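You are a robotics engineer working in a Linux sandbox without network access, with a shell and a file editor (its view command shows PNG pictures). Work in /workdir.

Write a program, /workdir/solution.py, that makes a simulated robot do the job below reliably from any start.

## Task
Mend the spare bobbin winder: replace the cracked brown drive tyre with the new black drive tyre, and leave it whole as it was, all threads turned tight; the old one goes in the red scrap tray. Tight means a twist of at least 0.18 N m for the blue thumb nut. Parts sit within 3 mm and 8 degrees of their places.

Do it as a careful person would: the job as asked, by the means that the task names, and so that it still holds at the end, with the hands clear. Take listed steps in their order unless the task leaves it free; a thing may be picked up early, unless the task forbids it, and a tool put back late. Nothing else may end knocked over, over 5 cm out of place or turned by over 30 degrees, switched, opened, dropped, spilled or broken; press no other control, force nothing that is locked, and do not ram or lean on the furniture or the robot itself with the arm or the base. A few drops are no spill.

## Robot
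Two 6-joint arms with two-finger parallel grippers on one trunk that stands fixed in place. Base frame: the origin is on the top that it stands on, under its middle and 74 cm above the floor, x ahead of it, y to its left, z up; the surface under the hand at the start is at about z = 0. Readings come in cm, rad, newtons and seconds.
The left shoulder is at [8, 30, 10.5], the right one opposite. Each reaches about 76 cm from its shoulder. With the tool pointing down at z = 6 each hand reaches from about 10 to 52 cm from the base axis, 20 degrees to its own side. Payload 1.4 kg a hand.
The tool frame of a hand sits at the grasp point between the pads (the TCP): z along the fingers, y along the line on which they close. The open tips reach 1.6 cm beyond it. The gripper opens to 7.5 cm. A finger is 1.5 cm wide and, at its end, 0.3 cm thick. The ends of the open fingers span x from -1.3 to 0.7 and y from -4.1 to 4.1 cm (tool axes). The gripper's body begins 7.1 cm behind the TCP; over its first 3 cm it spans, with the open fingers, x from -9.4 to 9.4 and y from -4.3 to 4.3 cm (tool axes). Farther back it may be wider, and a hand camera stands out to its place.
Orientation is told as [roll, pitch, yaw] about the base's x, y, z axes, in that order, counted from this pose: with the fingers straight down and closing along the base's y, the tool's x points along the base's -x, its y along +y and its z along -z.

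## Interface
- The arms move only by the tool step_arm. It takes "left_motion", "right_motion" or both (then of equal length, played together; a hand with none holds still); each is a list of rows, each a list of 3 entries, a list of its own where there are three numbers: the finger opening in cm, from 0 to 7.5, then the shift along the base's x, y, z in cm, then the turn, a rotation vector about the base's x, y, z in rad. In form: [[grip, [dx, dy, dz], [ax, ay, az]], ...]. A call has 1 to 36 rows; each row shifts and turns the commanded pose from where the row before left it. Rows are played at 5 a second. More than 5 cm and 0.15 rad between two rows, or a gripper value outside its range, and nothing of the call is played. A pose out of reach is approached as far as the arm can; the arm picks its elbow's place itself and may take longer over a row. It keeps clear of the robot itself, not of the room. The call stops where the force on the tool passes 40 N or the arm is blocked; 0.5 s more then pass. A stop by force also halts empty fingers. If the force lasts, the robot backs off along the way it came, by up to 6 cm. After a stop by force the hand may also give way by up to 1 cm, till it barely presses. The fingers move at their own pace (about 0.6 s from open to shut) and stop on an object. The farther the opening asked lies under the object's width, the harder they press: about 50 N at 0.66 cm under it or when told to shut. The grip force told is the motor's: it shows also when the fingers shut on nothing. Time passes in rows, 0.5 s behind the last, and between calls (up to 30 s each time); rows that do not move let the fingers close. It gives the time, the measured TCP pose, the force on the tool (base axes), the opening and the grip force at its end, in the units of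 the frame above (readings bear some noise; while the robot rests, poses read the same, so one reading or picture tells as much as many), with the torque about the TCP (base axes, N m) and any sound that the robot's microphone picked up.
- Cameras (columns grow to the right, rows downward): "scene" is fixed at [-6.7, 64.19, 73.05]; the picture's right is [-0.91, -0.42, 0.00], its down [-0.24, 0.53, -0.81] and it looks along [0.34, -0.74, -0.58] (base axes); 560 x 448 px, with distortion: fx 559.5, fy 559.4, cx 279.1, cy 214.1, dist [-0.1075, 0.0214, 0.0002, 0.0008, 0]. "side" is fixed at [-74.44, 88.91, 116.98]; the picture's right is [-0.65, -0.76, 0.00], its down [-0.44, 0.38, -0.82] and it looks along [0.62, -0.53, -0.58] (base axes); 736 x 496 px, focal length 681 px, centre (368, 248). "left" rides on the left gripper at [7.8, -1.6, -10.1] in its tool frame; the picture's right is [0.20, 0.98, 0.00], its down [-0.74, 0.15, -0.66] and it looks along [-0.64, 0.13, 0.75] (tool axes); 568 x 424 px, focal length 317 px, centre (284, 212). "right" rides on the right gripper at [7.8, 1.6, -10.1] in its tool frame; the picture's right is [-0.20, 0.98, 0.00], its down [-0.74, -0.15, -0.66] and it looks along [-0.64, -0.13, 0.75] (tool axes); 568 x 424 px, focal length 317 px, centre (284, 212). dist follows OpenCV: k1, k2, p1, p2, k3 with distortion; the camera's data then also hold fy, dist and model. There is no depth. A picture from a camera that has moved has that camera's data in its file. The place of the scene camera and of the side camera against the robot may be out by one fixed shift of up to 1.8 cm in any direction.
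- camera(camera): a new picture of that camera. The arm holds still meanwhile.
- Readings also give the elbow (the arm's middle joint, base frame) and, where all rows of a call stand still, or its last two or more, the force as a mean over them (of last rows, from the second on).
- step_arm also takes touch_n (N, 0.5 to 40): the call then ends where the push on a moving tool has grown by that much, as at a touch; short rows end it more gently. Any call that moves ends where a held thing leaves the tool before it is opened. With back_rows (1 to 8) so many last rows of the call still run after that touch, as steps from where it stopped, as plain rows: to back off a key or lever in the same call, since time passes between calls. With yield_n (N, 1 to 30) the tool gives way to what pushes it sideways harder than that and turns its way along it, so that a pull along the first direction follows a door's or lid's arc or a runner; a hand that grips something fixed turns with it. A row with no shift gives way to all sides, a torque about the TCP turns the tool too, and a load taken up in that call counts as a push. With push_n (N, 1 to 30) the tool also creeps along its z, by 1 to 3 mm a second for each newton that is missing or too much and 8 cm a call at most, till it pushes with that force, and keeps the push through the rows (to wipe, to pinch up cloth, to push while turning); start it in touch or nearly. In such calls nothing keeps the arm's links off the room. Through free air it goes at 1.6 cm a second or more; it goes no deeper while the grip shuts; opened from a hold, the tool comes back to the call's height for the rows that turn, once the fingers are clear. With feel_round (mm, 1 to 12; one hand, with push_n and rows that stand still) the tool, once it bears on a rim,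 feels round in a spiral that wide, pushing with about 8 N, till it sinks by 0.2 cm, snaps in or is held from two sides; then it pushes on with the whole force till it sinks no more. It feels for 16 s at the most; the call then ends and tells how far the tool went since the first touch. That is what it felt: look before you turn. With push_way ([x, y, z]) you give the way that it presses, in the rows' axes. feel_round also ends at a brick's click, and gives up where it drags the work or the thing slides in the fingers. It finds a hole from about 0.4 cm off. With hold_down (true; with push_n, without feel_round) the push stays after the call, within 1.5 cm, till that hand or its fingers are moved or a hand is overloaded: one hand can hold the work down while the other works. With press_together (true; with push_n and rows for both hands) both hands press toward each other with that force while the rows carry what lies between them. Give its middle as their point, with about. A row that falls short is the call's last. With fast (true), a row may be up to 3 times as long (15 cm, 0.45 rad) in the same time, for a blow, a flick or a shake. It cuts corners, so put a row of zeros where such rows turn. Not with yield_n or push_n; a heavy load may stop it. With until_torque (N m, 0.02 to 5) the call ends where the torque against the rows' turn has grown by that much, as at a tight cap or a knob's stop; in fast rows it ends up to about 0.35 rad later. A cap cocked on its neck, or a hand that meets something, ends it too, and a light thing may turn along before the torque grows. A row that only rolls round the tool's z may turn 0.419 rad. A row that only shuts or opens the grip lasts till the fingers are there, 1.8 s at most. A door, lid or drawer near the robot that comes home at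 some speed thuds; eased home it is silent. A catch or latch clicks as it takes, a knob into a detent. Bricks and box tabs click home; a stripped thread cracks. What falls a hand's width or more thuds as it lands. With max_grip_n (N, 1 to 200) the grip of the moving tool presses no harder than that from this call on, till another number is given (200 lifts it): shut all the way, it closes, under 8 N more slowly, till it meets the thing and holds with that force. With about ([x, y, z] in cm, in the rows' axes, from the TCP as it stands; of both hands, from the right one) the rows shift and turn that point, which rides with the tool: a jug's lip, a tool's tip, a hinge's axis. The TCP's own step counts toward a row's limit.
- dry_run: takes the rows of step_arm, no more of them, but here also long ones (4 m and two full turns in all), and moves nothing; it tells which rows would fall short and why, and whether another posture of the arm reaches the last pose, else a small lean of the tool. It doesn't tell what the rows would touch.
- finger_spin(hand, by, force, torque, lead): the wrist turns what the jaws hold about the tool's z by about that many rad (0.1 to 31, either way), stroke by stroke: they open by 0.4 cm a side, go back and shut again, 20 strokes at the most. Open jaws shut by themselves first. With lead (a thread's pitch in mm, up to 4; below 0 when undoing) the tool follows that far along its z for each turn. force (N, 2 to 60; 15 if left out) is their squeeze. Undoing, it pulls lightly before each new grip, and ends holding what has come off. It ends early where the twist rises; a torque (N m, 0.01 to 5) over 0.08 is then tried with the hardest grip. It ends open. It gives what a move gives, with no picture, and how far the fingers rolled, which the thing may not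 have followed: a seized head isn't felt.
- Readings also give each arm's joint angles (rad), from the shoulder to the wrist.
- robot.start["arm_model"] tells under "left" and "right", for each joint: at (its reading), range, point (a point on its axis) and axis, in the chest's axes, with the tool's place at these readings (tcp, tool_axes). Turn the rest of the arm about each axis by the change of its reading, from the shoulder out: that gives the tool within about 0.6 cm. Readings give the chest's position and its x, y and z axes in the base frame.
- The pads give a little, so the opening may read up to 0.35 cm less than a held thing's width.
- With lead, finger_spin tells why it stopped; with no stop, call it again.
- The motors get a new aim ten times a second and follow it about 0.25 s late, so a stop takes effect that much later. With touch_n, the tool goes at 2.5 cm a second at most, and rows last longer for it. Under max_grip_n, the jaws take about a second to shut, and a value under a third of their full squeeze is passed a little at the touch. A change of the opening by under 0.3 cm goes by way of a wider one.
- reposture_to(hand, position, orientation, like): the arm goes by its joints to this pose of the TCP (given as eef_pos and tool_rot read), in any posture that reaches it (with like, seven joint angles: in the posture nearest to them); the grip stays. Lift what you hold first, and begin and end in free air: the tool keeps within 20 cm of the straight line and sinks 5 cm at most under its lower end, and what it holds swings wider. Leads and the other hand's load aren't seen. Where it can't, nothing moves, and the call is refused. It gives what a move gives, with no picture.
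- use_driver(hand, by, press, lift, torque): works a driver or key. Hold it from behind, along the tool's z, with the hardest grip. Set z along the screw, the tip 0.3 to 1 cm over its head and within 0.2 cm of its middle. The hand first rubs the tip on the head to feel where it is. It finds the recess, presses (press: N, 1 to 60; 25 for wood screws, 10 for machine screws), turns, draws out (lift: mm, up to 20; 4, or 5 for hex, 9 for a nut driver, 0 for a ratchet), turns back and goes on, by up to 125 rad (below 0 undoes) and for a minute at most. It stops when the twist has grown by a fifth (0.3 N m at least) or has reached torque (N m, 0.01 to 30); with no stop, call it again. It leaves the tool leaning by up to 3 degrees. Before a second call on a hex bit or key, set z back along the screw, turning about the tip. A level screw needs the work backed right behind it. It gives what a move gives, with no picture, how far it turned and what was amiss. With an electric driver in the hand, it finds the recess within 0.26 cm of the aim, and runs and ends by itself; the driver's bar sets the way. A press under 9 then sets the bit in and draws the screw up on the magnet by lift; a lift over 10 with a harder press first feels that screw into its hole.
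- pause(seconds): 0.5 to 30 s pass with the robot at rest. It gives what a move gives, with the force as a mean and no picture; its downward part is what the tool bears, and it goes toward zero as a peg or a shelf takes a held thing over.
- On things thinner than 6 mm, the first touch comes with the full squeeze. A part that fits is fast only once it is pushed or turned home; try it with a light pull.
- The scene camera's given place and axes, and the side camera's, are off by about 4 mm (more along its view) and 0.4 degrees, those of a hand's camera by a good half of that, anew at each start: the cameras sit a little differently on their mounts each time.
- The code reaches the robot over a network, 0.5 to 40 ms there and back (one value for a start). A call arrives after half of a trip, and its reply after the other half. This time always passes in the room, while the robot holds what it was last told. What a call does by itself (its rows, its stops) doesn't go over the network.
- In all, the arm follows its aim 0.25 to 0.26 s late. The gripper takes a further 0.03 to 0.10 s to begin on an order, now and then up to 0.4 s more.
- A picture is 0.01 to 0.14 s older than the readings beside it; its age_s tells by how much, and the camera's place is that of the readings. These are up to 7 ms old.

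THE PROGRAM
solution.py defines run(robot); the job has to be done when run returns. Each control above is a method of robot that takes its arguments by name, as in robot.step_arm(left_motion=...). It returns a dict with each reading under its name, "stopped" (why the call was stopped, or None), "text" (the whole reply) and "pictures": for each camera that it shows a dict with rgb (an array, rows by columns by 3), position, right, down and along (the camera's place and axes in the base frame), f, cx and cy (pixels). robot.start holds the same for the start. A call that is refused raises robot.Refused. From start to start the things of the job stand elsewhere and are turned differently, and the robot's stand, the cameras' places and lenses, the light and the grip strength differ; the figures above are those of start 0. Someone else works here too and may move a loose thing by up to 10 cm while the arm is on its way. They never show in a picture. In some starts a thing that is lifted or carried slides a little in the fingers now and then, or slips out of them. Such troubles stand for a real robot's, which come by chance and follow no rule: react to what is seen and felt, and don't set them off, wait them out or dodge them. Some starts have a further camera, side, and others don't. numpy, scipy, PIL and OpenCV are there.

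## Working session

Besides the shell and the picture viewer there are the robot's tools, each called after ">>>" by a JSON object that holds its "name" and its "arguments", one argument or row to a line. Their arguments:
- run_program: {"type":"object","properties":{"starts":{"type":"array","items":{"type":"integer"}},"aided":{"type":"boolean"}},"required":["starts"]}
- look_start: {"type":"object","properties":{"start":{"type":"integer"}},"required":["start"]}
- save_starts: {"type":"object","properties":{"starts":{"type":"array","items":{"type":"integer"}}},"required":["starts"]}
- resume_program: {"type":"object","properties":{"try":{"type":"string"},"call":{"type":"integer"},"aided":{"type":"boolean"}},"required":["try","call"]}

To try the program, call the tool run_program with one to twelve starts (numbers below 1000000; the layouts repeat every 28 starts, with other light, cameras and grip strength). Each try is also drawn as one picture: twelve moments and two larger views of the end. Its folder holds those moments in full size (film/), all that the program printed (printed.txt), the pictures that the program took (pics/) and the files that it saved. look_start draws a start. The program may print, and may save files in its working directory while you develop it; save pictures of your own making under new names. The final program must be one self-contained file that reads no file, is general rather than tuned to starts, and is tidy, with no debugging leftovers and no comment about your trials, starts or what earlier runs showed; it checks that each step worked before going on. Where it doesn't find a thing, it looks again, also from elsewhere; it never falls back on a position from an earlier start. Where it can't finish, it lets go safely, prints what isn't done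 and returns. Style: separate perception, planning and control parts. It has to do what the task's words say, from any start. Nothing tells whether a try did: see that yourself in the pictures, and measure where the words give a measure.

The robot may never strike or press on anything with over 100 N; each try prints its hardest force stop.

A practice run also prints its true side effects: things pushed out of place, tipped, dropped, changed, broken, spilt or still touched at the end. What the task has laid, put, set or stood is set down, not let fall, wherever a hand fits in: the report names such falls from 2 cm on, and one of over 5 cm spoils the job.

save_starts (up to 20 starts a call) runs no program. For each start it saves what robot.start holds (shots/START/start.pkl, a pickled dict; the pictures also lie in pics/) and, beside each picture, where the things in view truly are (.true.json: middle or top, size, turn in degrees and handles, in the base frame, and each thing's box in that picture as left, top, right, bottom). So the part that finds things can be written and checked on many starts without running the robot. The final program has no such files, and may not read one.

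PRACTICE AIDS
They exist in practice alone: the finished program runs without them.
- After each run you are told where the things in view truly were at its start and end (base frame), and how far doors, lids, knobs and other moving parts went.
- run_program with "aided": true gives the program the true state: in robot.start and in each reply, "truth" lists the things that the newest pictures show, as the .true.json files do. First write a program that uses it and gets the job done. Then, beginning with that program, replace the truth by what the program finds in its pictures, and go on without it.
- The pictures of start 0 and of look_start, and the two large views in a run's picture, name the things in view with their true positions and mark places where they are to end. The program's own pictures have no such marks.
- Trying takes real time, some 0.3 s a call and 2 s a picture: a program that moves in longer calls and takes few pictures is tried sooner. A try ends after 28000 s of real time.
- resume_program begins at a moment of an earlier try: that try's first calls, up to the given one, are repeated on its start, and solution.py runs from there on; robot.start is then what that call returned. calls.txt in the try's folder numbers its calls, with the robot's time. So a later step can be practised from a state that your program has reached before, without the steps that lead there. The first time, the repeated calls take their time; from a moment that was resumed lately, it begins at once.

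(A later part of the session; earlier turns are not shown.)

```bash
cd /workdir && wc -l src/*.py && cat src/a_head.py src/b_shapes.py src/c_view.py
```

```text
  113 src/a_head.py
  171 src/b_shapes.py
  238 src/c_view.py
  185 src/d_find.py
  291 src/e_plan.py
  239 src/f_hand.py
  663 src/g_job.py
 1900 total
"""Replace the drive tyre of the spare bobbin winder.

The hands take the thumb nut, the collar, the clamp plate and the old tyre off the spindle, lay the
old tyre in the scrap tray, and build the stack up again round the new tyre.

The arms are soft and read their pose only roughly, so every grasp and every fit is steered by the
hand cameras: the known outlines of the parts are fitted to the pictures.

Lengths are in cm and angles in rad, in the base frame unless a name says otherwise.
"""
from copy import copy
from dataclasses import dataclass
from functools import cached_property
from itertools import chain

import cv2
import numpy as np
from scipy.spatial.transform import Rotation

UP = np.array([0.0, 0.0, 1.0])
TOOL_DOWN = np.diag([-1.0, 1.0, -1.0])


# ======================================================================================================
# Geometry
# ======================================================================================================

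def unit(vectors):
    vectors = np.asarray(vectors, float)
    return vectors / np.maximum(np.linalg.norm(vectors, axis=-1, keepdims=True), 1e-12)


def length(vector):
    return float(np.linalg.norm(vector))


def wrap(angle):
    return (angle + np.pi) % (2 * np.pi) - np.pi


def turn(vector):
    """Rotation matrix of a rotation vector."""
    return cv2.Rodrigues(np.array(vector, float))[0]


def turn_vector(matrix):
    return Rotation.from_matrix(matrix).as_rotvec()


def angle_between(a, b):
    return float(np.arctan2(length(np.cross(a, b)), np.dot(a, b)))


def swing(a, b):
    """The least rotation that takes direction a to direction b."""
    return turn(unit(np.cross(a, b)) * angle_between(a, b))


class Pose:
    """A rigid frame: its origin p and its axes as the columns of R."""

    def __init__(self, p=(0, 0, 0), R=None):
        self.p = np.array(p, float)
        self.R = np.eye(3) if R is None else np.array(R, float)

    def __matmul__(self, other):
        return Pose(self.at(other.p), self.R @ other.R)

    def at(self, local):
        return np.asarray(local, float) @ self.R.T + self.p

    def local(self, points):
        return (np.asarray(points, float) - self.p) @ self.R

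    def inverse(self):
        return Pose(-self.p @ self.R, self.R.T)

    def shifted(self, shift):
        return Pose(self.p + shift, self.R)

    def moved(self, step):
        return Pose(self.p + step[:3], turn(step[3:]) @ self.R)

    def step_to(self, other):
        return np.r_[other.p - self.p, turn_vector(other.R @ self.R.T)]

    @property
    def axis(self):
        return self.R[:, 2]

    @property
    def yaw(self):
        level = swing(self.axis, UP) @ self.R
        return float(np.arctan2(level[1, 0], level[0, 0]))


def upright(point, yaw=0.0, axis=UP):
    """The frame at a point that is turned by yaw and then leans its z to the axis."""
    return Pose(point, swing(UP, axis) @ turn(yaw * UP))


def raised(height):
    return Pose(height * UP)


def pitched(angle):
    return Pose(R=turn((0, angle, 0)))


def level_distance(a, b):
    return length(np.subtract(a[:2], b[:2]))


# ======================================================================================================
# Perception: shapes
# ======================================================================================================

def line_samples(start, end, weight, spacing=0.2):
    """Edge samples along a straight line, as rows of point, tangent and weight."""
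    start, end = np.asarray(start, float), np.asarray(end, float)
    count = max(1, int(length(end - start) / spacing))
    points = start + np.outer((np.arange(count) + 0.5) / count, end - start)
    return np.c_[points, np.tile(np.r_[unit(end - start), weight], (count, 1))]


class Turned:
    """A shape that is round about its z axis.

    drums: (radius, bottom, top) of the cylinders it is stacked from; rims: (radius, height, weight) of
    the circles that show as edges; bore: radius of the hole through it.
    """

    def __init__(self, drums, rims, bore=0.0):
        self.drums, self.rims, self.bore = drums, rims, bore
        self.radius = max(drum[0] for drum in drums)
        self.height = max(drum[2] for drum in drums)

    def edges(self, eye):
        rows = []
        for radius, height, weight in self.rims:
            angle = np.linspace(0, 2 * np.pi, int(16 + 32 * radius), endpoint=False)
            cos, sin, one = np.cos(angle), np.sin(angle), np.ones_like(angle)
            rows.append(np.c_[radius * cos, radius * sin, height * one, -sin, cos, 0 * one, weight * one])
        for radius, bottom, top in self.drums:
            if length(eye[:2]) > 1.5 * radius and top - bottom > 0.5:
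                for side in (-1, 1):
                    angle = np.arctan2(eye[1], eye[0]) + side * np.arccos(radius / length(eye[:2]))
                    x, y = radius * np.cos(angle), radius * np.sin(angle)
                    rows.append(line_samples((x, y, bottom), (x, y, top), 0.7))
        return np.vstack(rows)

    def hides(self, points, eye, margin):
        """Which of the points lie behind the shape, grown by the margin, as seen from the eye."""
        way = eye - points
        rise = np.where(np.abs(way[:, 2]) < 1e-6, 1e-6, way[:, 2])
        nearest = -np.sum(points[:, :2] * way[:, :2], 1) / np.maximum(np.sum(way[:, :2] ** 2, 1), 1e-9)

        def radius_at(share):
            return np.linalg.norm(points[:, :2] + share[:, None] * way[:, :2], axis=1)

        hidden = np.zeros(len(points), bool)
        for radius, bottom, top in self.drums:
            ends = np.stack([bottom - margin - points[:, 2], top + margin - points[:, 2]]) / rise
            first, last = np.clip(np.sort(ends, axis=0), 0, 1)
            meets = radius_at(np.clip(nearest, first, last)) < radius + margin
            through = np.maximum(radius_at(first), radius_at(last)) < self.bore - margin
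            hidden |= (last > first) & meets & ~through
        return hidden


class Block:
    """A box with rounded edges."""

    def __init__(self, middle, size, rounding):
        self.middle, self.half, self.rounding = np.array(middle, float), np.array(size) / 2, rounding

    def edges(self, eye):
        core, rows = self.half - self.rounding, []
        for along, across in ((0, [1, 2]), (1, [0, 2]), (2, [0, 1])):
            for signs in ((1, 1), (1, -1), (-1, 1), (-1, -1)):
                corner = self.middle[across] + core[across] * signs
                sight = eye[across] - corner
                for side in (-1, 1):
                    angle = np.arctan2(sight[1], sight[0]) + side * np.arccos(min(1, self.rounding / length(sight)))
                    normal = np.array([np.cos(angle), np.sin(angle)])
                    if np.all(normal * signs >= 0):
                        start, end = self.middle - core, self.middle + core
                        start[across] = end[across] = corner + self.rounding * normal
                        on_ground = along != 2 and signs[1] < 0
                        rows.append(line_samples(start, end, 0.4 if on_ground else 1.0))
        return np.vstack(rows)

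    def hides(self, points, eye, margin):
        half, way = self.half - self.rounding + margin, eye - points
        ends = np.stack([self.middle - half - points, self.middle + half - points]) / np.where(way == 0, 1e-6, way)
        first, last = np.clip(np.sort(ends, axis=0), 0, 1)
        return last.min(1) > first.max(1)


class Fingers:
    """The two fingers at an opening, in the tool frame; y counts outward from a finger's inner face."""

    OUTER = np.array([(0.57, 2.39, -6.0), (0.57, 2.39, -5.12), (0.57, 0.74, -1.19), (0.54, 0.26, 1.61)])
    INNER = np.array([(0.34, 0.02, 1.61), (-0.71, -0.05, 1.37), (-5.24, 0.21, -3.74)])
    ROOT = np.array([(0.55, 0.0, -6.1), (0.55, 0.0, -7.5), (0.3, 2.5, -7.5)])

    def __init__(self, opening):
        self.opening = opening

    def place(self, corners, side):
        return (corners + (0, self.opening / 2, 0)) * (1, side, 1)

    def faces(self):
        front = np.vstack([self.OUTER, self.INNER[:1], self.ROOT])
        inner = np.vstack([self.INNER, (-6.0, 0.0, -6.1), self.ROOT[:1]])
        return [self.place(face, side) for face in (front, inner) for side in (-1, 1)]

    def edges(self, eye):
        lines = [self.place(self.OUTER[1:], side) for side in (-1, 1)]
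        lines += [self.place(self.INNER, side) for side in (-1, 1) if self.opening / 2 - side * eye[1] > 1.9]
        return np.vstack([line_samples(a, b, 1.0, 0.1)[1:-1] for line in lines for a, b in zip(line, line[1:])])

    def hides(self, points, eye, margin):
        return np.zeros(len(points), bool)


NUT_SHAPE = Turned([(1.43, 0.15, 1.58), (1.55, 0.33, 1.4)],
                   [(1.458, 0.151, 0.7), (1.45, 1.584, 1.0), (0.42, 1.49, 1.0)], bore=0.52)
COLLAR_SHAPE = Turned([(0.99, 0.02, 1.0)], [(0.993, 0.01, 0.7), (1.006, 1.006, 1.0), (0.448, 1.046, 1.0)], bore=0.45)
PLATE_SHAPE = Turned([(2.3, 0.0, 0.29), (1.2, 0.29, 1.28)],
                     [(2.304, 0.3, 1.0), (1.206, 1.284, 0.4), (0.44, 1.35, 1.0)], bore=0.45)
TYRE_SHAPE = Turned([(2.5, 0.0, 1.12), (2.78, 0.19, 0.9)],
                    [(2.786, 0.18, 1.0), (2.803, 0.907, 1.0), (1.54, 1.12, 1.0), (1.54, 0.0, 0.5)], bore=1.54)
HUB_SHAPE = Turned([(2.2, 3.8, 4.12), (1.37, 4.12, 5.16), (0.39, 5.16, 8.54)],
                   [(2.24, 4.12, 0.5), (1.376, 5.168, 0.3), (0.41, 8.543, 0.5)])
BOBBIN_SHAPE = Turned([(1.04, 4.4, 4.5)], [(1.04, 4.515, 0.5)])
BODY_SHAPE = Block((2.18, 0.0, 1.7), (13.69, 8.49, 3.0), 0.73)

MAT_TOP = 1.2
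BODY_HEIGHT = 3.15
HUB_HEIGHT = 5.3
SPINDLE_HEIGHT = 8.7
THREAD_PITCH = 0.125
BOBBIN_PLACE = Pose((7.0, 1.4, 0.0))
TRAY_SIZE = (12.0, 10.0)
TRAY_FLOOR, TRAY_HEIGHT = 0.4, 2.2


@dataclass(frozen=True)
class Part:
    name: str
    shape: Turned
    colour: str
    seat: float        # height of its underside over the winder's foot when it is in place
    width: float       # across the band by which it is gripped
    tip_height: float  # of the fingertips over its underside when it is gripped
    gap: float         # by which the fingers open beyond its width to go round it

    @property
    def model(self):
        return [(self.shape, Pose())]

    @property
    def middle(self):
        return self.shape.height / 2 * UP

    def dip(self, axis, against=UP):
        """How far its rim dips, and rises on the other side, when its axis leans against a direction."""
        return self.shape.radius * length(np.cross(axis, against))


NUT = Part("blue thumb nut", NUT_SHAPE, "blue", 7.9, 3.15, 0.1, 2.0)
COLLAR = Part("brass collar", COLLAR_SHAPE, "brass", 6.8, 2.0, 0.25, 2.0)
PLATE = Part("clamp plate", PLATE_SHAPE, "steel", 5.4, 2.4, 0.62, 1.4)
OLD_TYRE = Part("cracked brown tyre", TYRE_SHAPE, "brown", 4.2, 5.6, 0.0, 1.9)
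NEW_TYRE = Part("new black tyre", TYRE_SHAPE, "black", 4.2, 5.6, 0.0, 1.9)


def winder_model(stack):
    """The winder with a stack on it (part: height); its origin is the foot of the spindle's axis."""
    fixed = [(BODY_SHAPE, Pose()), (HUB_SHAPE, Pose()), (BOBBIN_SHAPE, BOBBIN_PLACE)]
    return fixed + [(part.shape, raised(height)) for part, height in stack.items()]


# ======================================================================================================
# Perception: pictures and outline fitting
# ======================================================================================================

class View:
    """A picture with its camera; for a hand camera also the tool's pose and the fingers in view.

    covers: pairs of a shape and its pose, for the things that may stand in front of what is looked for.
    """

    def __init__(self, picture, tool=None, opening=None, mount=None):
        self.rgb = np.asarray(picture["rgb"])
        self.camera = Pose(picture["position"], np.c_[picture["right"], picture["down"], picture["along"]])
        self.tool, self.fingers = tool, None if opening is None else Fingers(opening)
        if mount is not None:
            self.camera = tool @ mount
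        self.covers = []
        self.focal = np.array([picture["f"], picture.get("fy", picture["f"])])
        self.centre = np.array([picture["cx"], picture["cy"]]) - 0.5
        self.radial = np.asarray(picture.get("dist", (0.0, 0.0)), float)[:2]

    def taken_from(self, tool):
        """The same picture, with the tool that took it at another pose."""
        view, move = copy(self), tool @ self.tool.inverse()
        view.tool, view.camera = tool, move @ self.camera
        view.covers = [(shape, move @ pose) for shape, pose in self.covers]
        return view

    def past(self, covers):
        """The same picture, looking past further things."""
        view = copy(self)
        view.covers = self.covers + covers
        return view

    def stretch(self, flat):
        square = np.minimum(np.sum(flat ** 2, -1, keepdims=True), 1.5)
        return 1 + self.radial[0] * square + self.radial[1] * square ** 2

    def project(self, points):
        local = self.camera.local(points)
        flat = local[..., :2] / np.maximum(local[..., 2:], 0.3)
        return flat * self.stretch(flat) * self.focal + self.centre

    def ray(self, pixels):
        flat = seen = (np.asarray(pixels, float) - self.centre) / self.focal
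        for _ in range(6):
            flat = seen / self.stretch(flat)
        return unit(np.concatenate([flat, np.ones_like(flat[..., :1])], -1) @ self.camera.R.T)

    def on_level(self, pixels, height):
        """Where the rays through the pixels meet a level plane."""
        ray = self.ray(pixels)
        return self.camera.p + ray * (height - self.camera.p[2]) / np.minimum(ray[..., 2:], -1e-3)

    def scale(self, point):
        """Pixels to a centimetre at a point."""
        return self.focal[0] / max(self.camera.local(point)[2], 1.0)

    @cached_property
    def clear(self):
        """Mask of the pixels that are off the picture's border and not covered by the hand itself."""
        mask = np.zeros(self.rgb.shape[:2], np.uint8)
        mask[2:-2, 2:-2] = 1
        if self.fingers is not None:
            mask[int(0.8 * len(mask)):] = 0
            for face in self.fingers.faces():
                cv2.fillPoly(mask, [np.round(self.project(self.tool.at(face))).astype(np.int32)], 0)
        return cv2.erode(mask, np.ones((5, 5), np.uint8))

    def sees(self, points, margin=0.1):
        seen = read_pixels(self.clear, self.project(points)) > 0
        for shape, pose in self.covers:
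            seen[seen] = ~shape.hides(pose.local(points[seen]), pose.local(self.camera.p), margin)
        return seen

    @cached_property
    def slopes(self):
        """Change of brightness and of two colour differences, across and down, against the local light."""
        red, green, blue = cv2.split(cv2.GaussianBlur(self.rgb.astype(np.float32), (0, 0), 0.7))
        grey = (red + green + blue) / 3
        planes = cv2.merge([grey, 1.3 * (red - green), 1.1 * (blue - (red + green) / 2)])
        light = cv2.GaussianBlur(grey, (0, 0), 8)[..., None] + 40
        return [cv2.Scharr(planes, cv2.CV_32F, *way) / (32 * light) for way in ((1, 0), (0, 1))]

    @cached_property
    def colours(self):
        """Masks of the colours that matter, with the green mat as the reference for tint and brightness."""
        red, green, blue = cv2.split(np.log(cv2.GaussianBlur(self.rgb.astype(np.float32), (0, 0), 1.0) + 6))
        warm, cold, bright = red - green, blue - green, (red + green + blue) / 3 - 4.45
        mat = (warm < -0.22) & (cold < -0.05)
        if mat.sum() > 1500:
            warm = warm - np.clip(np.median(warm[mat]) + 0.35, -0.08, 0.08)
            cold = cold - np.clip(np.median(cold[mat]) + 0.18, -0.1, 0.1)
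            bright = bright - np.median(bright[mat])
        neutral = (np.abs(warm) < 0.17) & (np.abs(cold) < 0.2)
        return {
            "green": (warm < -0.17) & (cold < 0.0) & (cold > -0.5),
            "blue": (warm < -0.12) & (cold > 0.28),
            "red": (warm > 0.6) & (cold > -0.45),
            "brass": (warm > -0.1) & (warm < 0.6) & (cold < -0.62),
            "brown": (warm > 0.16) & (warm < 0.6) & (cold < -0.25) & (cold > -0.7),
            "black": neutral & (bright < -0.05),
            "steel": neutral & (cold > -0.05),
            "grey": neutral & (bright > -0.2),
        }

    def edge_strength(self, pixels, normals):
        """Sharpness of edges at rows of pixels, each row taken across its own normal."""
        grid = np.ascontiguousarray(pixels, np.float32)
        across, down = (cv2.remap(slope, grid, None, cv2.INTER_CUBIC) for slope in self.slopes)
        normals = normals.astype(np.float32)
        change = across * normals[:, None, :1] + down * normals[:, None, 1:]
        return np.sqrt(np.einsum("ijk,ijk->ij", change, change))


def read_pixels(image, pixels):
    """Values of a one-channel image at pixels; 0 outside it."""
    column, row = np.round(np.moveaxis(pixels, -1, 0)).astype(int)
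    inside = (column >= 0) & (column < image.shape[1]) & (row >= 0) & (row < image.shape[0])
    return np.where(inside, image[row * inside, column * inside], 0)


EDGE_LEVEL = 0.025
MIN_SAMPLES = 20


def edge_vote(strength):
    return strength ** 2 / (strength ** 2 + EDGE_LEVEL ** 2)


class Outline:
    """The edges of a model (pairs of a shape and its pose in the model) that a view can see."""

    def __init__(self, view, model, pose):
        placed = [(shape, pose @ seat) for shape, seat in model]
        rows = []
        for number, (shape, frame) in enumerate(placed):
            edges = shape.edges(frame.local(view.camera.p))
            rows.append(np.c_[frame.at(edges[:, :3]), edges[:, 3:6] @ frame.R.T, edges[:, 6], np.full(len(edges), number)])
        rows = np.vstack(rows)
        rows = rows[view.sees(rows[:, :3])]
        for number, (shape, frame) in enumerate(placed):
            margin = np.where(rows[:, 7] == number, -0.01, 0.1)
            rows = rows[~shape.hides(frame.local(rows[:, :3]), frame.local(view.camera.p), margin)]
        self.view, self.points, self.weights = view, rows[:, :3], rows[:, 6]
        self.pixels = view.project(self.points)
        tangents = unit(view.project(self.points + 0.01 * rows[:, 3:6]) - self.pixels)
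        self.normals = tangents[:, ::-1] * (1, -1)

    def __len__(self):
        return len(self.points)

    def votes(self, shifts, stride=1):
        """How well the outline lies on edges of the picture after each shift (pixels), from 0 to 1."""
        pixels, normals, weights = self.pixels[::stride, None] + shifts, self.normals[::stride], self.weights[::stride]
        across = self.view.edge_strength(pixels, normals)
        along = self.view.edge_strength(pixels, normals[:, ::-1] * (1, -1))
        return weights @ edge_vote(np.maximum(across - along, 0)) / weights.sum()

    def edges_near(self, reach, count):
        """For each sample the strongest edges within reach along its normal: their offsets and votes."""
        offsets = np.arange(-reach - 0.5, reach + 0.6, 0.5)
        strength = self.view.edge_strength(self.pixels[:, None] + offsets[:, None] * self.normals[:, None], self.normals)
        before, here, after = strength[:, :-2], strength[:, 1:-1], strength[:, 2:]
        strongest = cv2.dilate(np.ascontiguousarray(here), np.ones((1, 15), np.uint8)) + 1e-6
        votes = edge_vote(here) * np.sqrt(here / strongest) * ((here >= before) & (here > after))
        places = offsets[1:-1] + np.clip(0.25 * (after - before) / np.maximum(2 * here - before - after, 1e-6), -0.5, 0.5)
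        best = np.argsort(-votes, axis=1)[:, :count]
        return np.take_along_axis(places, best, 1), np.take_along_axis(votes, best, 1)

    def motion(self, origin):
        """Pixels that each sample moves along its normal for a shift of the model and a turn about origin."""
        shifts = np.stack([np.sum((self.view.project(self.points + step) - self.pixels) * self.normals, 1) / 0.01
                           for step in 0.01 * np.eye(3)], 1)
        return np.c_[shifts, np.cross(self.points - origin, shifts)]


@dataclass
class Fit:
    pose: Pose
    quality: float
    samples: int


def spread_of(level, height, tilt, heading=1e-3):
    """Standard deviations of a pose: its shift and its turn along the base's axes."""
    return np.array([level, level, height, tilt, tilt, heading])


def slide_outline(view, model, pose, reach):
    """The pose, shifted level by up to reach, at which the model lies best on the picture's edges."""
    outline = Outline(view, model, pose)
    if len(outline) < MIN_SAMPLES:
        return pose
    anchor = outline.points.mean(0)
    span = reach * view.scale(anchor)
    steps = 1.5 * np.arange(-int(span / 1.5), int(span / 1.5) + 1)
    shifts = np.stack(np.meshgrid(steps, steps), -1).reshape(-1, 2)
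    shifts = shifts[np.linalg.norm(shifts, axis=1) <= span]
    votes = outline.votes(shifts, 1 + len(outline) // 150) * (1 - 0.1 * np.sum(shifts ** 2, 1) / span ** 2)
    return pose.shifted(view.on_level(view.project(anchor) + shifts[np.argmax(votes)], anchor[2]) - anchor)


def fit_round(outlines, pose, expected, spread, reach, tries):
    """One linearised round of fitting, from several trial poses at once; gives the best."""
    motion = np.vstack([outline.motion(pose.p) for outline in outlines])
    weights = np.concatenate([outline.weights for outline in outlines])
    offsets, votes = map(np.vstack, zip(*(outline.edges_near(3 * reach + 1, 4) for outline in outlines)))
    hold, wanted = np.diag(1 / spread ** 2), pose.step_to(expected)
    scatter = np.linalg.inv(hold + 6 * motion.T @ motion / (len(motion) * (1.3 * reach) ** 2))
    steps = np.random.default_rng(0).standard_normal((tries, 6)) @ np.linalg.cholesky(scatter).T
    steps[0] = 0
    for width in np.geomspace(max(0.7 * reach, 1.0), 0.9, 4 + 2 * int(reach)):
        gaps = offsets - (steps @ motion.T)[..., None]
        shares = votes / (1 + (gaps / (1.5 * width)) ** 2) ** 3
        shares *= weights[:, None] / (shares.sum(2, keepdims=True) + 0.3) / (2 * width)
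        matrices = hold + (motion.T * shares.sum(2)[:, None]) @ motion
        steps = np.linalg.solve(matrices, (hold @ wanted + (shares * offsets).sum(2) @ motion)[..., None])[..., 0]
    support = np.max(votes * np.exp(-0.5 * (offsets - (steps @ motion.T)[..., None]) ** 2), 2) @ weights
    best = np.argmax(support - np.sum(((steps - wanted) / spread) ** 2, 1))
    return Fit(pose.moved(steps[best]), support[best] / weights.sum(), len(weights))


def fit_outline(scenes, expected, spread, start=None, reach=3):
    """Fit one pose to pairs of a view and a model, held near the expected pose within the spread.

    reach: by about how many pixels the outline at the start pose may be off.
    """
    fit = Fit(start or expected, 0.0, 0)
    for width, tries in ((reach, 12 * reach), (1, 1), (1, 1)):
        outlines = [Outline(view, model, fit.pose) for view, model in scenes]
        outlines = [outline for outline in outlines if len(outline) >= MIN_SAMPLES]
        if not outlines:
            return Fit(fit.pose, 0.0, 0)
        fit = fit_round(outlines, fit.pose, expected, spread, width, tries)
    return fit
```

```bash
cd /workdir && cat src/d_find.py
```

```text
# ======================================================================================================
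# Perception: finding things
# ======================================================================================================

CELL = 0.3
CELLS = np.stack(np.meshgrid(np.arange(0, 60, CELL), np.arange(-45, 45, CELL), indexing="ij"), -1)
WINDER_QUALITY, PART_QUALITY = 0.55, 0.45


def from_above(view, colour, height):
    """Which cells of the table, taken at a height, the view sees, and which of these have the colour."""
    points = np.dstack([CELLS, np.full(CELLS.shape[:2], height)])
    seen = view.sees(points, 0.3) & cells_near(view.camera.p, 2.5 * (view.camera.p[2] - height))
    return seen, seen & (read_pixels(view.colours[colour], view.project(points)) > 0)


def cell_sums(mask, kernel):
    return cv2.filter2D(mask.astype(np.float32), -1, kernel.astype(np.float32), borderType=cv2.BORDER_CONSTANT)


def kernel_cells(radius):
    steps = CELL * np.arange(-int(radius / CELL) - 1, int(radius / CELL) + 2)
    return np.meshgrid(steps, steps, indexing="ij")


def ring_kernel(inner, outer):
    radius = np.hypot(*kernel_cells(outer))
    ring = (radius >= inner) & (radius <= outer)
    return ring / ring.sum()


def cells_near(point, radius):
    return np.linalg.norm(CELLS - point[:2], axis=2) < radius


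def spot_part(view, part, underside, region=True):
    """Likely places of a part in a region of cells, as (score, point): patches of its colour and size, the best first."""
    shape = part.shape
    seen, match = from_above(view, part.colour, underside + 0.6 * shape.height)
    face, around = ring_kernel(shape.bore, shape.radius), ring_kernel(shape.radius + 0.7, shape.radius + 1.7)
    score = cell_sums(match, face) / np.maximum(cell_sums(seen, face), 0.75)
    score = region * (score - cell_sums(match, around) / np.maximum(cell_sums(seen, around), 0.1))
    found = []
    while len(found) < 3 and score.max() > 0.3:
        cell = np.unravel_index(np.argmax(score), score.shape)
        found.append((float(score[cell]), np.r_[CELLS[cell], underside]))
        score[cells_near(CELLS[cell], 2 * shape.radius + 1)] = 0
    return found


def mat_region(bare_mat, margin):
    """The cells within a margin of the mat, whose outline is drawn round its large bare patches."""
    solid = cv2.morphologyEx(bare_mat.astype(np.uint8), cv2.MORPH_OPEN, np.ones((11, 11), np.uint8))
    if not solid.any():
        return np.ones_like(bare_mat)
    outside = cv2.fillConvexPoly(np.ones_like(solid), cv2.convexHull(cv2.findNonZero(solid)), 0)
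    return CELL * cv2.distanceTransform(outside, cv2.DIST_L2, 5) <= margin


def best_rectangle(evidence, size):
    """The place and turn of a rectangle that covers the most evidence, as (mean evidence, pose on the mat)."""
    (x, y), best = kernel_cells(length(size) / 2), None
    for yaw in np.arange(0, np.pi, np.pi / 24):
        along, across = x * np.cos(yaw) + y * np.sin(yaw), y * np.cos(yaw) - x * np.sin(yaw)
        kernel = (np.abs(along) < size[0] / 2) & (np.abs(across) < size[1] / 2)
        score = cell_sums(evidence, kernel / kernel.sum())
        cell = np.unravel_index(np.argmax(score), score.shape)
        if best is None or score[cell] > best[0]:
            best = float(score[cell]), upright(np.r_[CELLS[cell], MAT_TOP], yaw)
    return best


def spot_tray(view):
    """The pose of the red tray's foot; None unless most of the tray shows in the view."""
    seen, red = from_above(view, "red", MAT_TOP + TRAY_HEIGHT - 0.6)
    filled = cv2.morphologyEx(red.astype(np.uint8), cv2.MORPH_CLOSE, np.ones((5, 5), np.uint8)) > 0
    share, tray = best_rectangle(filled - 0.35 * (seen & ~filled), np.add(TRAY_SIZE, 0.4))
    return tray if share > (0.4 if view.covers else 0.6) else None


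def lies_in_tray(view, tyre):
    """Whether a tyre at this pose lies flat with the tray's red all round it."""
    seen, red = from_above(view.past([(TYRE_SHAPE, tyre)]), "red", tyre.p[2] + TYRE_SHAPE.height / 2)
    around = seen & cells_near(tyre.p, TYRE_SHAPE.radius + 1.3)
    return angle_between(tyre.axis, UP) < 0.3 and np.sum(red & around) > 0.65 * np.sum(around)


def spot_winder(view, region):
    """The two places at which the spindle may stand, going by the grey body on the green mat."""
    grey, green = (from_above(view, colour, MAT_TOP + BODY_HEIGHT / 2)[1] for colour in ("grey", "green"))
    score, body = best_rectangle(region * (grey - 1.0 * green), 2 * BODY_SHAPE.half[:2] + 1)
    return [body.at((side * BODY_SHAPE.middle[0], 0, 0)) for side in (-1, 1)] if score > 0.2 else []


def colour_share(view, part, pose):
    """How much of the top or of the side of a part at this pose shows the part's colour."""
    angle = np.linspace(0, 2 * np.pi, 40, endpoint=False)
    radius, bottom, top = max(part.shape.drums)
    shares = [0.0]
    for out, height in ((0.85 * radius, top), (radius, (bottom + top) / 2)):
        ring = np.c_[out * np.cos(angle), out * np.sin(angle), np.full(40, height)]
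        if height < top:
            ring = ring[~part.shape.hides(ring, pose.local(view.camera.p), -0.02)]
        points = pose.at(ring)[view.sees(pose.at(ring))]
        if len(points) > 5:
            shares.append(read_pixels(view.colours[part.colour], view.project(points)).mean())
    return float(max(shares))


def track(view, model, expected, spread, enough):
    """Fit a model near its expected pose, and in a wider field if that fit isn't good enough."""
    fit = fit_outline([(view, model)], expected, spread)
    if fit.quality < enough:
        wider = fit_outline([(view, model)], slide_outline(view, model, expected, 1.5), 2 * spread, reach=5)
        fit = wider if wider.quality > fit.quality + 0.02 else fit
    return fit


def fit_any_lean(view, part, point, reach):
    """Fit a part within reach of a point: lying flat, or else leaning or standing on its edge."""
    def fit_leaning(axis, tilt):
        guess = slide_outline(view, part.model, upright(point + part.middle, 0, axis) @ Pose(-part.middle), reach)
        return fit_outline([(view, part.model)], guess, spread_of(1.0, 0.6, tilt, tilt * length(axis[:2]) + 1e-3), reach=5)

    flat = fit_leaning(UP, 0.05)
    if flat.quality > 0.75:
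        return flat
    axes = [turn(heading * UP) @ pitched(lean).axis
            for lean, count in ((0.38, 6), (np.pi / 2, 12)) for heading in np.arange(count) * 2 * np.pi / count]
    best = max((fit_leaning(axis, 0.2) for axis in axes), key=lambda fit: fit.quality * fit.samples ** 0.3)
    return best if best.quality > flat.quality + 0.04 else flat


def acquire_part(view, part, near, within):
    """Find a loose part in a close view, by its colour or else by its outline alone; None if it isn't there."""
    guesses = [(point, 0.8, PART_QUALITY) for _, point in spot_part(view, part, near[2], cells_near(near, within))]
    for point, reach, enough in guesses + [(near, 2.5, 0.65)]:
        fit = fit_any_lean(view, part, point, reach)
        if fit.quality > enough and colour_share(view, part, fit.pose) > 0.5:
            return fit.pose
    return None


def acquire_winder(view, stack, foot):
    """Find the winder, whichever way it is turned, with its spindle standing about at foot."""
    corners = np.array([(x, y, BODY_HEIGHT) for x in np.linspace(-4, 8.4, 12) for y in np.linspace(-3.6, 3.6, 7)])

    def greyness(yaw):
        points = upright(foot, yaw).at(corners)
        pixels = view.project(points[view.sees(points)])
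        return read_pixels(view.colours["grey"], pixels).sum() - 4.0 * read_pixels(view.colours["green"], pixels).sum()

    yaws = np.arange(0, 2 * np.pi, np.pi / 36)
    scores = np.array([greyness(yaw) for yaw in yaws])
    model, spread, fits = winder_model(stack), spread_of(1.0, 0.6, 0.07, 0.15), []
    for _ in range(4):
        yaw = yaws[np.argmax(scores)]
        scores[np.abs(wrap(yaws - yaw)) < 0.5] = -np.inf
        guess = slide_outline(view, model, upright(foot, yaw), 1.5)
        rough = fit_outline([(view, model)], guess, spread, reach=8)
        fits.append(fit_outline([(view, model)], guess, spread, rough.pose, reach=5))
    best = max(fits, key=lambda fit: fit.quality * fit.samples ** 0.3)
    return best if best.samples > 150 else Fit(best.pose, 0.0, 0)


def track_held(view, held):
    """Fit a part between the fingers; gives its pose in the grip frame."""
    scenes = [(view.taken_from(GRIP.inverse()), held.part.model)]
    fit = fit_outline(scenes, held.pose, np.array([0.15, 0.04, 0.1, 0.02, 0.03, 1e-3]))
    if fit.quality < 0.65:
        wider = fit_outline(scenes, held.pose, np.array([0.5, 0.05, 0.4, 0.05, 0.3, 1e-3]), reach=10)
        fit = wider if wider.quality > fit.quality + 0.1 else fit
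    return fit


def height_on_spindle(view, part, winder, lowest, highest):
    """The height, within a range, at which a part sits on the spindle, and the quality of that fit."""
    heights = np.arange(lowest, highest + 0.01, 0.05)
    outlines = [Outline(view, part.model, winder @ raised(height)) for height in heights]
    votes = [outline.votes(np.zeros((1, 2)))[0] if len(outline) >= MIN_SAMPLES else 0 for outline in outlines]
    guess = winder @ raised(heights[np.argmax(votes)])
    fit = fit_outline([(view, part.model)], guess, spread_of(0.02, 0.2, 0.01), reach=2)
    return winder.local(fit.pose.p)[2], fit.quality * (colour_share(view, part, fit.pose) > 0.4)
```

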